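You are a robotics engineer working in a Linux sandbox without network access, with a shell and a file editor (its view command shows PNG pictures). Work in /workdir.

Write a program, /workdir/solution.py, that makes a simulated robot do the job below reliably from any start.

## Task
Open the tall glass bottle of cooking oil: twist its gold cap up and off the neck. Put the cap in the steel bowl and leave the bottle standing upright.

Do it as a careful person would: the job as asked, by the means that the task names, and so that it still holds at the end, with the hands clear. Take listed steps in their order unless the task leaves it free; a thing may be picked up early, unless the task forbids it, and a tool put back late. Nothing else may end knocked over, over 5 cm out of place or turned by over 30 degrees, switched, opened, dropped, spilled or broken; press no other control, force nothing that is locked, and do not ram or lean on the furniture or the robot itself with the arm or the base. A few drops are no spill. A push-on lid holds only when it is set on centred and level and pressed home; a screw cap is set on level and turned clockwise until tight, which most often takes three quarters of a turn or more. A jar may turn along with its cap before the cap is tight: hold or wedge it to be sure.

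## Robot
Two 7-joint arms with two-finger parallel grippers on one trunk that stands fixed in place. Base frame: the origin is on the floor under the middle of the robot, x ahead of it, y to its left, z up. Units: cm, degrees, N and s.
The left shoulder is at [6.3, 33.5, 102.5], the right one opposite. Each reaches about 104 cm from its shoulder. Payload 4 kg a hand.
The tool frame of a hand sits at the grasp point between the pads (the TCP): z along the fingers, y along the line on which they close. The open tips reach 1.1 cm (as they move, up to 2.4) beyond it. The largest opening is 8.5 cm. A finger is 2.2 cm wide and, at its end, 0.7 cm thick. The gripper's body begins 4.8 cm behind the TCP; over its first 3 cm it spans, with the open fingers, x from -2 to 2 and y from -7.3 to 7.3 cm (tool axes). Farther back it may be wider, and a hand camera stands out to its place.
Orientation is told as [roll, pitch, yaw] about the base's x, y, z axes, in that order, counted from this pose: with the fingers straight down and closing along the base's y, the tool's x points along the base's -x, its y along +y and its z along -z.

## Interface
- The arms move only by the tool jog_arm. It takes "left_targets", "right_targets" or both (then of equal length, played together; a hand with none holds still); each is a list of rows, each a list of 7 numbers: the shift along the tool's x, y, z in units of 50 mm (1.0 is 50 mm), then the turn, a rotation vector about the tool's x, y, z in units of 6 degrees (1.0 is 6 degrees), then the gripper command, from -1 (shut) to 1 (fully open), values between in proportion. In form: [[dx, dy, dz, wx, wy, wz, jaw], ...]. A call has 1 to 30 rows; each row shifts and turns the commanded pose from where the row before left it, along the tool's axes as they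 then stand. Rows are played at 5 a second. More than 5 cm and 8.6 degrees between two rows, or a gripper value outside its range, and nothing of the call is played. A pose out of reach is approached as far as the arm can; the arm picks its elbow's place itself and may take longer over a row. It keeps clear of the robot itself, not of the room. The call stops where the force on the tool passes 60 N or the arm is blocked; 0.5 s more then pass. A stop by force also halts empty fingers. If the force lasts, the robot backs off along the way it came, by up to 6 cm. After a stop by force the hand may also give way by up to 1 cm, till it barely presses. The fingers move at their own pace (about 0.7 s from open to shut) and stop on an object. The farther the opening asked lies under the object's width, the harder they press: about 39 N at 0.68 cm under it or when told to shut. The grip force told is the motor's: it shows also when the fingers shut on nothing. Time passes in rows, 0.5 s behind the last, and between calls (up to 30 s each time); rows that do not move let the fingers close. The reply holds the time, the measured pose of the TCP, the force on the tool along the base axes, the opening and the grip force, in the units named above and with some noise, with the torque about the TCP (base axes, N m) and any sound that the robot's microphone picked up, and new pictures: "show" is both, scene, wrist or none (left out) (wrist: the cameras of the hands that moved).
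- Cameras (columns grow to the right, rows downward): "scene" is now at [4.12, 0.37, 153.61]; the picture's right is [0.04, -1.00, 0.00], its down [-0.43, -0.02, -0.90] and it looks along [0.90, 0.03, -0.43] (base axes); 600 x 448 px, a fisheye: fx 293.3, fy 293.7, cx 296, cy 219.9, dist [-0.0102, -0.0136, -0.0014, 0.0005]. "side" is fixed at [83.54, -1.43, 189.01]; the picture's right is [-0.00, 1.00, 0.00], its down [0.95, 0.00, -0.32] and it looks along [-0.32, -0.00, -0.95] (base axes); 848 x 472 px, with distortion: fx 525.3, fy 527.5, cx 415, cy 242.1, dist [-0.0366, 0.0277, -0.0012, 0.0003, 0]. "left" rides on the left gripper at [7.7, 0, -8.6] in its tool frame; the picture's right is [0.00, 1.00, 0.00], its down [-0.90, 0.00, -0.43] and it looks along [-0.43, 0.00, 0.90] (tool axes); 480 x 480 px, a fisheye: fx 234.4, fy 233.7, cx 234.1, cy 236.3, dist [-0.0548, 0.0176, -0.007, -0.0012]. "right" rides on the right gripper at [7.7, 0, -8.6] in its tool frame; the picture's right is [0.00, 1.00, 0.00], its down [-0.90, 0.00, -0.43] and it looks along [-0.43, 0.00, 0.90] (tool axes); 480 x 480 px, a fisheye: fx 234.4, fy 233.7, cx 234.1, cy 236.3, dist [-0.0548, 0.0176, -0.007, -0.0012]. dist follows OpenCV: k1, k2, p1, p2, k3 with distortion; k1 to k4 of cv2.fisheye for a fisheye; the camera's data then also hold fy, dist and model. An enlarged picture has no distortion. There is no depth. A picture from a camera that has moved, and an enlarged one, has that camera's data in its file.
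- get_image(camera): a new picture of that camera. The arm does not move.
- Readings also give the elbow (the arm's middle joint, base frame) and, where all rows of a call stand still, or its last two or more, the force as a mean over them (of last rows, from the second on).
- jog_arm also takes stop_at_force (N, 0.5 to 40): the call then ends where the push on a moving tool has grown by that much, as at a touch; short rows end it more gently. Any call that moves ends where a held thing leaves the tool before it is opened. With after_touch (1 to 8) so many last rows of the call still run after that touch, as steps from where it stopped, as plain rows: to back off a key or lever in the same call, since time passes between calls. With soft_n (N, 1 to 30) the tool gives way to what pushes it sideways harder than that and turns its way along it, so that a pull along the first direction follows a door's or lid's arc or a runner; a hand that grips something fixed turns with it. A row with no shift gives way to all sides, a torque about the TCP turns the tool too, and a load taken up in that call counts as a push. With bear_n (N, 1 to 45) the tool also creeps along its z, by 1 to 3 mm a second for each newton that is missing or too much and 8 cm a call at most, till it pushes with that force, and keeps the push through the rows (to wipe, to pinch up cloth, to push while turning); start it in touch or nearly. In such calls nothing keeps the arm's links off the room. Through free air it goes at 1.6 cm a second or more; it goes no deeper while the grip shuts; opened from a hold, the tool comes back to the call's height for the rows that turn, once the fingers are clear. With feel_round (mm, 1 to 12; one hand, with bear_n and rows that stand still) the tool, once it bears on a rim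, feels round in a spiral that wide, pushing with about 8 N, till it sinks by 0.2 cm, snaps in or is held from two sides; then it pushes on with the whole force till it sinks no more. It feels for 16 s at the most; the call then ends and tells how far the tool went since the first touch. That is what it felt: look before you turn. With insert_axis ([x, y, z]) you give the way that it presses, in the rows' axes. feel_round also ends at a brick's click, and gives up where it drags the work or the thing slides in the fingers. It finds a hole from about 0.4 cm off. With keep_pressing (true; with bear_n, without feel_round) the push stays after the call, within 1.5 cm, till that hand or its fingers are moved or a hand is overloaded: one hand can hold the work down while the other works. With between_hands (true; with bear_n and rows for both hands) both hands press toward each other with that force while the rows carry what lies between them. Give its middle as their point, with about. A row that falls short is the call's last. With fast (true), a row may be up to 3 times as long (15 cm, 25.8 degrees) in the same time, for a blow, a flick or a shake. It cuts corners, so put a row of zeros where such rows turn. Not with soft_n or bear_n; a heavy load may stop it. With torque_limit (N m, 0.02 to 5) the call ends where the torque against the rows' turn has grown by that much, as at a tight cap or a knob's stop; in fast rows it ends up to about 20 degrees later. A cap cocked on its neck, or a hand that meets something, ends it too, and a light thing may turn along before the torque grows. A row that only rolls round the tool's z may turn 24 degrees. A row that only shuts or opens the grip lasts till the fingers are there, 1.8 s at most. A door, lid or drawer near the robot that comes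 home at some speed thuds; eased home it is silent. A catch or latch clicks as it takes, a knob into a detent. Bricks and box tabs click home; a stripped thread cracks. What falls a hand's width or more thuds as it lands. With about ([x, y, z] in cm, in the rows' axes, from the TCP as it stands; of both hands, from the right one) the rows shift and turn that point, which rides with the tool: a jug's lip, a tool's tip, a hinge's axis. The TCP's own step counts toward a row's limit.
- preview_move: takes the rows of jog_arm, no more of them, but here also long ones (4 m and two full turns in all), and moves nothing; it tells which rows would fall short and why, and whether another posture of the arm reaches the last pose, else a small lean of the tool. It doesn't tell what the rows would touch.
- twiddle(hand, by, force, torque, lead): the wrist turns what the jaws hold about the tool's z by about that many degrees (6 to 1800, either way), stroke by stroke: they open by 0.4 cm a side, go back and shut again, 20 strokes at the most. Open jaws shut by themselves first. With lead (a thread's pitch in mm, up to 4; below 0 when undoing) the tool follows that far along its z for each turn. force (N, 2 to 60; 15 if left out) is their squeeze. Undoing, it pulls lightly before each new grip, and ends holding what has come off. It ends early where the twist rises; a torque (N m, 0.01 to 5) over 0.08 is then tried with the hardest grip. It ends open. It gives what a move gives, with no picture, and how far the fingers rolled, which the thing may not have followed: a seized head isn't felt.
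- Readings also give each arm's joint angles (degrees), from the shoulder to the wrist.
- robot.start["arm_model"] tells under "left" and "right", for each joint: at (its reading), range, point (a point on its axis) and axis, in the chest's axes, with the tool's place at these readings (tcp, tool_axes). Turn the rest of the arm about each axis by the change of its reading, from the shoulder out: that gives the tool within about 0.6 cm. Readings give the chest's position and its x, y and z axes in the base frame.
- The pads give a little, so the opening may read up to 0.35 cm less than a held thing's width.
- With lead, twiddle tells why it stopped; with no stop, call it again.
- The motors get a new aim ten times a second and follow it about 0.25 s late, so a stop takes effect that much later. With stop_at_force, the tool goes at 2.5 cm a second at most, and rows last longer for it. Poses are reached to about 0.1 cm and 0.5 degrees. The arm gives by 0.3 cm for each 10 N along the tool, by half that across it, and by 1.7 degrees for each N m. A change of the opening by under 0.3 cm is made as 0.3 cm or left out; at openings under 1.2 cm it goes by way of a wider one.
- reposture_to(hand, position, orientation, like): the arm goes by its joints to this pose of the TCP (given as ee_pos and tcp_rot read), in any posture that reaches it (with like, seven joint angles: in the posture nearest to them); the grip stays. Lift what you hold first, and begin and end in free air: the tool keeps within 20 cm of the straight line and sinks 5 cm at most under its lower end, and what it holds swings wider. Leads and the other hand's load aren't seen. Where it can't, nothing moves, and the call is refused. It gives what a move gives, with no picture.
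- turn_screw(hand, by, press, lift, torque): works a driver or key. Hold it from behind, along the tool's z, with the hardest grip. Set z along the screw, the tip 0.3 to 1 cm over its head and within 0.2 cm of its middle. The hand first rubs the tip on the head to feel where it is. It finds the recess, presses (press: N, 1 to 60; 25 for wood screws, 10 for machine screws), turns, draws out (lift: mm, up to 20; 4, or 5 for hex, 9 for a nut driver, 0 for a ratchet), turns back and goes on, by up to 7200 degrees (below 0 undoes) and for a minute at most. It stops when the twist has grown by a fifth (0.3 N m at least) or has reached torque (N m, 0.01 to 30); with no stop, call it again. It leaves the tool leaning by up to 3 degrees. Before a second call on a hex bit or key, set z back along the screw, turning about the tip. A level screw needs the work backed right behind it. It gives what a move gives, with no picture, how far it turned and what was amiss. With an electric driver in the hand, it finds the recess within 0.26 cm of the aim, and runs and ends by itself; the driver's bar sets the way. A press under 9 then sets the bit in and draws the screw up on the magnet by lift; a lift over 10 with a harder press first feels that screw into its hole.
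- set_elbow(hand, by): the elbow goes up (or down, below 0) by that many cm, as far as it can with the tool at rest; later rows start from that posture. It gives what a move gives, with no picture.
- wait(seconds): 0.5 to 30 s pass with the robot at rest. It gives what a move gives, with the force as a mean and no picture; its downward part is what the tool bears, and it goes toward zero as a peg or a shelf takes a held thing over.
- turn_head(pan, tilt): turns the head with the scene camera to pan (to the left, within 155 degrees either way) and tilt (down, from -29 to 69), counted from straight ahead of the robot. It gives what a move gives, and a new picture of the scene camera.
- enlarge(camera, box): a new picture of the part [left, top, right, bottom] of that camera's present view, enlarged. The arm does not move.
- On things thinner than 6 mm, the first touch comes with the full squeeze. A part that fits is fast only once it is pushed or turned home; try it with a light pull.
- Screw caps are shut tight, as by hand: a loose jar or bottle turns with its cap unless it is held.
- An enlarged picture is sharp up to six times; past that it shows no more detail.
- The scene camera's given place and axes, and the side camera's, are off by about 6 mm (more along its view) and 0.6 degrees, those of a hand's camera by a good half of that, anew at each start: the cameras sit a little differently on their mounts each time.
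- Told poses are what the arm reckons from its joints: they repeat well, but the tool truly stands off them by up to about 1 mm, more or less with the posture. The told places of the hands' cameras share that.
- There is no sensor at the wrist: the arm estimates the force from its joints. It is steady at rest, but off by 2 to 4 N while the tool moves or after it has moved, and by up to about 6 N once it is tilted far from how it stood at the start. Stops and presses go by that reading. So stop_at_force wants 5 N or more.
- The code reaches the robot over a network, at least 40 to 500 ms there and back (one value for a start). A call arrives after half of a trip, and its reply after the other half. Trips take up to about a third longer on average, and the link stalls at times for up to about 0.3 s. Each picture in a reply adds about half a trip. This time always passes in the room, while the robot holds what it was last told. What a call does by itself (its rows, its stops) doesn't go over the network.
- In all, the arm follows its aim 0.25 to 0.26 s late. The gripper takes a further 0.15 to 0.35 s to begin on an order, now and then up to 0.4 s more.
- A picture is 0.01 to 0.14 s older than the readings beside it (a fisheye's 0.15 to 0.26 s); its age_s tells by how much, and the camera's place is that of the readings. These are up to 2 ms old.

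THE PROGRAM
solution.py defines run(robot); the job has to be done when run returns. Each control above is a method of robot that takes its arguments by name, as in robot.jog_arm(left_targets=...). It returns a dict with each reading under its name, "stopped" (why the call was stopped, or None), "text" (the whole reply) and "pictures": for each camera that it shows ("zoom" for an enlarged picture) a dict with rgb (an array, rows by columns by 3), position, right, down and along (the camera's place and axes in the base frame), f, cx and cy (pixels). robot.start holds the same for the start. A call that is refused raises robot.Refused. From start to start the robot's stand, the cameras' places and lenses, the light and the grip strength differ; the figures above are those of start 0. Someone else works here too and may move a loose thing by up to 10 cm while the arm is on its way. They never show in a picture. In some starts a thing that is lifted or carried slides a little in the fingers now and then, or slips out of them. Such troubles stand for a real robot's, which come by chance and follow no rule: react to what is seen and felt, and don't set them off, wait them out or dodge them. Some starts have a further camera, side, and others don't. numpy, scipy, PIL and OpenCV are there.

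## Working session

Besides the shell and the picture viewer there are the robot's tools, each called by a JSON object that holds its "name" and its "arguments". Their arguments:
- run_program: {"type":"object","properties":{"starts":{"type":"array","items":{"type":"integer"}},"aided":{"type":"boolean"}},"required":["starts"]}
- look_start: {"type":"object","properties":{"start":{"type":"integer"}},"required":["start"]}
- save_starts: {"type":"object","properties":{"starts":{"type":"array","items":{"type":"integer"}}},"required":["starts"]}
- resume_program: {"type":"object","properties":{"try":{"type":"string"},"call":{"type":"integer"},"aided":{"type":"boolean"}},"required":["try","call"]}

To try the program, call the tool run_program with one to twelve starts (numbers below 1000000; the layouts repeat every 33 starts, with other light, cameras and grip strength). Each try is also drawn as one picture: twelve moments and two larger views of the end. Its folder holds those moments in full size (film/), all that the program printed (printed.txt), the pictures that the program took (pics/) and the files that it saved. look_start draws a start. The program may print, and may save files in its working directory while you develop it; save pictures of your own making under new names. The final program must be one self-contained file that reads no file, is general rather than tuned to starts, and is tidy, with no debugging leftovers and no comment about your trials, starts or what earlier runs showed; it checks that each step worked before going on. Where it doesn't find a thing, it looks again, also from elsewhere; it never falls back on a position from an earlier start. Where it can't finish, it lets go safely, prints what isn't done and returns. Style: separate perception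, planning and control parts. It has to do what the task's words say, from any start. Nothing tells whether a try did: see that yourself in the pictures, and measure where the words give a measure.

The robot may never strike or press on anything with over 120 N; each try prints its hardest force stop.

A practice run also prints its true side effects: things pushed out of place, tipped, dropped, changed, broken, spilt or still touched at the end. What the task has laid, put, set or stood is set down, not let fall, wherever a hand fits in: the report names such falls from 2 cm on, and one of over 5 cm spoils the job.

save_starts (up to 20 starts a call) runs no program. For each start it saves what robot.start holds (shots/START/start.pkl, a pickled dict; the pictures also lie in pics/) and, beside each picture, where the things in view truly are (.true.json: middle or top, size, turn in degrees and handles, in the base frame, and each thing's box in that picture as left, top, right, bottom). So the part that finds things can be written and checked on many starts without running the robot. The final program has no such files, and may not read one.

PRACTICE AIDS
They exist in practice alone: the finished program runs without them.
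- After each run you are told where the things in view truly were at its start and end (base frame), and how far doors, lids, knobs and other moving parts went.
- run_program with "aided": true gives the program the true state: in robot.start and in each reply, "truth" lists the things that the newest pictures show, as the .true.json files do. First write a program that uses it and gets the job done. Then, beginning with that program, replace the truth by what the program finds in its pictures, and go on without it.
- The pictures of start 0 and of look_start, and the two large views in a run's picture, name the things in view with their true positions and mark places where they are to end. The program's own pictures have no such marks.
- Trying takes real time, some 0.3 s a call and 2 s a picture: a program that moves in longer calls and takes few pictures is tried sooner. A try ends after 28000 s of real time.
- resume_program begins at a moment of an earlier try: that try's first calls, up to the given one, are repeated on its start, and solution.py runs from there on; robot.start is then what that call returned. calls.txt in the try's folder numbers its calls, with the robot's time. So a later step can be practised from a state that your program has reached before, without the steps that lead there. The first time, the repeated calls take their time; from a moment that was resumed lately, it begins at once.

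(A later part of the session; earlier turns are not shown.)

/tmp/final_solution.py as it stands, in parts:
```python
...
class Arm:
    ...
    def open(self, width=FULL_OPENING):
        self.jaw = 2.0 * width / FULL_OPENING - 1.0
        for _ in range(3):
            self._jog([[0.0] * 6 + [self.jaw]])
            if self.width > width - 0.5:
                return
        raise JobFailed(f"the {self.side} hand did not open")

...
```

{"name": "run_program", "arguments": {"starts": [5120,20481,60002,101010,202021,303032,404043,505054,606065,707076,808087,909098]}}

```text
start 5120: the program ran to its end; ended at 127 s after 79 calls; force stops 0; side effects: none; picture: runs/022_start5120/film.png
truly, at the start (base frame, cm): canola oil bottle middle [81.0, 0.0, 99.4], turned 180.0 degrees
truly, at the end (base frame, cm): canola oil bottle middle [81.0, -0.2, 99.4], turned 179.0 degrees; washing machine program dial middle [55.6, 3.5, 77.6], turned to -0.0 degrees (shut 0.0, open 315.0); washing machine soap drawer middle [64.7, 21.5, 77.0], slid to 0.0 (shut 0.0, open 20.0); steel bowl middle [68.0, -14.0, 88.2], turned 180.0 degrees; lid middle [67.3, -14.3, 86.4], turned 76.0 degrees
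truly, parts that move: washing machine program dial turns from 0 (shut) to 315 (open) degrees: -0 at the start, -0 to -0 on the way, -0 at the end; washing machine soap drawer slides from 0 (shut) to 200 (open) mm: 0 at the start, 0 to 0 on the way, 0 at the end; washing machine stop cock turns from 0 (shut) to 90 (open) degrees: 90 at the start, 90 to 90 on the way, 90 at the end
Done: the cap lies in the bowl and the open bottle stands upright.

start 20481: the program ran to its end; ended at 128 s after 80 calls; force stops 0; side effects: none; picture: runs/022_start20481/film.png
truly, at the start (base frame, cm): canola oil bottle middle [81.0, 0.0, 99.4], turned 180.0 degrees
truly, at the end (base frame, cm): canola oil bottle middle [81.1, -0.2, 99.4], turned 180.0 degrees; washing machine program dial middle [55.6, 3.5, 77.6], turned to -0.0 degrees (shut 0.0, open 315.0); washing machine soap drawer middle [64.7, 21.5, 77.0], slid to 0.0 (shut 0.0, open 20.0); steel bowl middle [68.0, -14.0, 88.2], turned 180.0 degrees; lid middle [67.9, -14.9, 86.4], turned 70.0 degrees
truly, parts that move: washing machine program dial turns from 0 (shut) to 315 (open) degrees: -0 at the start, -0 to -0 on the way, -0 at the end; washing machine soap drawer slides from 0 (shut) to 200 (open) mm: 0 at the start, 0 to 0 on the way, 0 at the end; washing machine stop cock turns from 0 (shut) to 90 (open) degrees: 90 at the start, 90 to 90 on the way, 90 at the end
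Done: the cap lies in the bowl and the open bottle stands upright.

start 60002: the program ran to its end; ended at 128 s after 80 calls; force stops 0; side effects: none; picture: runs/022_start60002/film.png
truly, at the start (base frame, cm): canola oil bottle middle [81.0, 0.0, 99.4], turned 180.0 degrees
truly, at the end (base frame, cm): canola oil bottle middle [81.0, 0.1, 99.4], turned -180.0 degrees; washing machine program dial middle [55.6, 3.5, 77.6], turned to -0.0 degrees (shut 0.0, open 315.0); washing machine soap drawer middle [64.7, 21.5, 77.0], slid to 0.0 (shut 0.0, open 20.0); steel bowl middle [68.0, -14.0, 88.2], turned 180.0 degrees; lid middle [67.2, -14.5, 86.4], turned 76.0 degrees
truly, parts that move: washing machine program dial turns from 0 (shut) to 315 (open) degrees: -0 at the start, -0 to -0 on the way, -0 at the end; washing machine soap drawer slides from 0 (shut) to 200 (open) mm: 0 at the start, 0 to 0 on the way, 0 at the end; washing machine stop cock turns from 0 (shut) to 90 (open) degrees: 90 at the start, 90 to 90 on the way, 90 at the end
Done: the cap lies in the bowl and the open bottle stands upright.

start 101010: the program ran to its end; ended at 134 s after 81 calls; force stops 0; side effects: none; picture: runs/022_start101010/film.png
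truly, at the start (base frame, cm): canola oil bottle middle [81.0, 0.0, 99.4], turned 180.0 degrees
truly, at the end (base frame, cm): canola oil bottle middle [81.0, 0.0, 99.4], turned 180.0 degrees; washing machine program dial middle [55.6, 3.5, 77.6], turned to -0.0 degrees (shut 0.0, open 315.0); washing machine soap drawer middle [64.7, 21.5, 77.0], slid to 0.0 (shut 0.0, open 20.0); steel bowl middle [68.0, -14.0, 88.2], turned 180.0 degrees; lid middle [68.0, -13.6, 86.4], turned 76.0 degrees
truly, parts that move: washing machine program dial turns from 0 (shut) to 315 (open) degrees: -0 at the start, -0 to -0 on the way, -0 at the end; washing machine soap drawer slides from 0 (shut) to 200 (open) mm: 0 at the start, 0 to 0 on the way, 0 at the end; washing machine stop cock turns from 0 (shut) to 90 (open) degrees: 90 at the start, 90 to 90 on the way, 90 at the end
Done: the cap lies in the bowl and the open bottle stands upright.

start 202021: the program ran to its end; ended at 125 s after 80 calls; force stops 0; side effects: none; picture: runs/022_start202021/film.png
truly, at the start (base frame, cm): canola oil bottle middle [81.0, 0.0, 99.4], turned 180.0 degrees
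truly, at the end (base frame, cm): canola oil bottle middle [81.1, 0.2, 99.4], turned -180.0 degrees; washing machine program dial middle [55.6, 3.5, 77.6], turned to -0.0 degrees (shut 0.0, open 315.0); washing machine soap drawer middle [64.7, 21.5, 77.0], slid to 0.0 (shut 0.0, open 20.0); steel bowl middle [68.0, -14.0, 88.2], turned 180.0 degrees; lid middle [67.8, -13.7, 86.4], turned 75.0 degrees
truly, parts that move: washing machine program dial turns from 0 (shut) to 315 (open) degrees: -0 at the start, -0 to -0 on the way, -0 at the end; washing machine soap drawer slides from 0 (shut) to 200 (open) mm: 0 at the start, 0 to 0 on the way, 0 at the end; washing machine stop cock turns from 0 (shut) to 90 (open) degrees: 90 at the start, 90 to 90 on the way, 90 at the end
Done: the cap lies in the bowl and the open bottle stands upright.

start 303032: the program ran to its end; ended at 127 s after 79 calls; force stops 0; side effects: none; picture: runs/022_start303032/film.png
truly, at the start (base frame, cm): canola oil bottle middle [81.0, 0.0, 99.4], turned 180.0 degrees
truly, at the end (base frame, cm): canola oil bottle middle [81.1, -0.2, 99.4], turned 180.0 degrees; washing machine program dial middle [55.6, 3.5, 77.6], turned to -0.0 degrees (shut 0.0, open 315.0); washing machine soap drawer middle [64.7, 21.5, 77.0], slid to 0.0 (shut 0.0, open 20.0); steel bowl middle [68.0, -14.0, 88.2], turned 180.0 degrees; lid middle [67.0, -14.1, 86.4], turned 72.0 degrees
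truly, parts that move: washing machine program dial turns from 0 (shut) to 315 (open) degrees: -0 at the start, -0 to -0 on the way, -0 at the end; washing machine soap drawer slides from 0 (shut) to 200 (open) mm: 0 at the start, 0 to 0 on the way, 0 at the end; washing machine stop cock turns from 0 (shut) to 90 (open) degrees: 90 at the start, 90 to 90 on the way, 90 at the end
Done: the cap lies in the bowl and the open bottle stands upright.

start 404043: the program ran to its end; ended at 143 s after 79 calls; force stops 0; side effects: none; picture: runs/022_start404043/film.png
truly, at the start (base frame, cm): canola oil bottle middle [86.0, 0.0, 99.4], turned 180.0 degrees
truly, at the end (base frame, cm): canola oil bottle middle [86.0, 0.1, 99.4], turned -180.0 degrees; washing machine program dial middle [60.6, 3.5, 77.6], turned to -0.0 degrees (shut 0.0, open 315.0); washing machine soap drawer middle [69.7, 21.5, 77.0], slid to 0.0 (shut 0.0, open 20.0); steel bowl middle [73.1, -14.0, 88.2], turned 180.0 degrees; lid middle [72.7, -14.3, 86.4], turned 78.0 degrees
truly, parts that move: washing machine program dial turns from 0 (shut) to 315 (open) degrees: -0 at the start, -0 to -0 on the way, -0 at the end; washing machine soap drawer slides from 0 (shut) to 200 (open) mm: 0 at the start, 0 to 0 on the way, 0 at the end; washing machine stop cock turns from 0 (shut) to 90 (open) degrees: 90 at the start, 90 to 90 on the way, 90 at the end
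Done: the cap lies in the bowl and the open bottle stands upright.

start 505054: the program ran to its end; ended at 163 s after 84 calls; force stops 0; side effects: none; picture: runs/022_start505054/film.png
truly, at the start (base frame, cm): canola oil bottle middle [86.0, 0.0, 99.4], turned 180.0 degrees
truly, at the end (base frame, cm): canola oil bottle middle [86.1, 0.0, 99.4], turned -180.0 degrees; washing machine program dial middle [60.6, 3.5, 77.6], turned to -0.0 degrees (shut 0.0, open 315.0); washing machine soap drawer middle [69.7, 21.5, 77.0], slid to 0.0 (shut 0.0, open 20.0); steel bowl middle [73.0, -14.0, 88.2], turned -180.0 degrees; lid middle [71.9, -14.3, 86.4], turned 73.0 degrees
truly, parts that move: washing machine program dial turns from 0 (shut) to 315 (open) degrees: -0 at the start, -0 to -0 on the way, -0 at the end; washing machine soap drawer slides from 0 (shut) to 200 (open) mm: 0 at the start, 0 to 0 on the way, 0 at the end; washing machine stop cock turns from 0 (shut) to 90 (open) degrees: 90 at the start, 90 to 90 on the way, 90 at the end
Done: the cap lies in the bowl and the open bottle stands upright.

start 606065: the program ran to its end; ended at 154 s after 79 calls; force stops 0; side effects: none; picture: runs/022_start606065/film.png
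truly, at the start (base frame, cm): canola oil bottle middle [86.0, 0.0, 99.4], turned 180.0 degrees
truly, at the end (base frame, cm): canola oil bottle middle [86.1, -0.1, 99.4], turned 179.0 degrees; washing machine program dial middle [60.6, 3.5, 77.6], turned to -0.0 degrees (shut 0.0, open 315.0); washing machine soap drawer middle [69.7, 21.5, 77.0], slid to 0.0 (shut 0.0, open 20.0); steel bowl middle [73.0, -14.0, 88.2], turned 180.0 degrees; lid middle [72.4, -13.8, 86.4], turned 78.0 degrees
truly, parts that move: washing machine program dial turns from 0 (shut) to 315 (open) degrees: -0 at the start, -0 to -0 on the way, -0 at the end; washing machine soap drawer slides from 0 (shut) to 200 (open) mm: 0 at the start, 0 to 0 on the way, 0 at the end; washing machine stop cock turns from 0 (shut) to 90 (open) degrees: 90 at the start, 90 to 90 on the way, 90 at the end
Done: the cap lies in the bowl and the open bottle stands upright.

start 707076: the program ran to its end; ended at 139 s after 79 calls; force stops 0; side effects: none; picture: runs/022_start707076/film.png
truly, at the start (base frame, cm): canola oil bottle middle [86.0, 0.0, 99.4], turned 180.0 degrees
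truly, at the end (base frame, cm): canola oil bottle middle [86.1, -0.2, 99.4], turned 179.0 degrees; washing machine program dial middle [60.6, 3.5, 77.6], turned to -0.0 degrees (shut 0.0, open 315.0); washing machine soap drawer middle [69.7, 21.5, 77.0], slid to 0.0 (shut 0.0, open 20.0); steel bowl middle [73.0, -14.0, 88.2], turned 180.0 degrees; lid middle [72.1, -14.6, 86.4], turned 72.0 degrees
truly, parts that move: washing machine program dial turns from 0 (shut) to 315 (open) degrees: -0 at the start, -0 to -0 on the way, -0 at the end; washing machine soap drawer slides from 0 (shut) to 200 (open) mm: 0 at the start, 0 to 0 on the way, 0 at the end; washing machine stop cock turns from 0 (shut) to 90 (open) degrees: 90 at the start, 90 to 90 on the way, 90 at the end
Done: the cap lies in the bowl and the open bottle stands upright.

start 808087: the program ran to its end; ended at 130 s after 80 calls; force stops 0; side effects: none; picture: runs/022_start808087/film.png
truly, at the start (base frame, cm): canola oil bottle middle [86.0, 0.0, 99.4], turned 180.0 degrees
truly, at the end (base frame, cm): canola oil bottle middle [86.1, -0.2, 99.4], turned 179.0 degrees; washing machine program dial middle [60.6, 3.5, 77.6], turned to -0.0 degrees (shut 0.0, open 315.0); washing machine soap drawer middle [69.7, 21.5, 77.0], slid to 0.0 (shut 0.0, open 20.0); steel bowl middle [73.0, -14.0, 88.2], turned 180.0 degrees; lid middle [71.4, -13.5, 86.4], turned 73.0 degrees
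truly, parts that move: washing machine program dial turns from 0 (shut) to 315 (open) degrees: -0 at the start, -0 to -0 on the way, -0 at the end; washing machine soap drawer slides from 0 (shut) to 200 (open) mm: 0 at the start, 0 to 0 on the way, 0 at the end; washing machine stop cock turns from 0 (shut) to 90 (open) degrees: 90 at the start, 90 to 90 on the way, 90 at the end
Done: the cap lies in the bowl and the open bottle stands upright.

start 909098: the program ran to its end; ended at 134 s after 80 calls; force stops 0; side effects: none; picture: runs/022_start909098/film.png
truly, at the start (base frame, cm): canola oil bottle middle [81.0, 0.0, 99.4], turned 180.0 degrees
truly, at the end (base frame, cm): canola oil bottle middle [81.1, 0.2, 99.4], turned -180.0 degrees; washing machine program dial middle [55.6, 3.5, 77.6], turned to -0.0 degrees (shut 0.0, open 315.0); washing machine soap drawer middle [64.7, 21.5, 77.0], slid to 0.0 (shut 0.0, open 20.0); steel bowl middle [68.0, -14.0, 88.2], turned 180.0 degrees; lid middle [67.7, -14.5, 86.4], turned 75.0 degrees
truly, parts that move: washing machine program dial turns from 0 (shut) to 315 (open) degrees: -0 at the start, -0 to -0 on the way, -0 at the end; washing machine soap drawer slides from 0 (shut) to 200 (open) mm: 0 at the start, 0 to 0 on the way, 0 at the end; washing machine stop cock turns from 0 (shut) to 90 (open) degrees: 90 at the start, 90 to 90 on the way, 90 at the end
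Done: the cap lies in the bowl and the open bottle stands upright.
```

```bash
cd /workdir && md5sum solution.py /tmp/final_solution.py && python -c "import ast;ast.parse(open('solution.py').read());print('parses')" && wc -l solution.py
```

```text
d505c271317df4464b2bb8aa66809455  solution.py
d505c271317df4464b2bb8aa66809455  /tmp/final_solution.py
parses
934 solution.py
```

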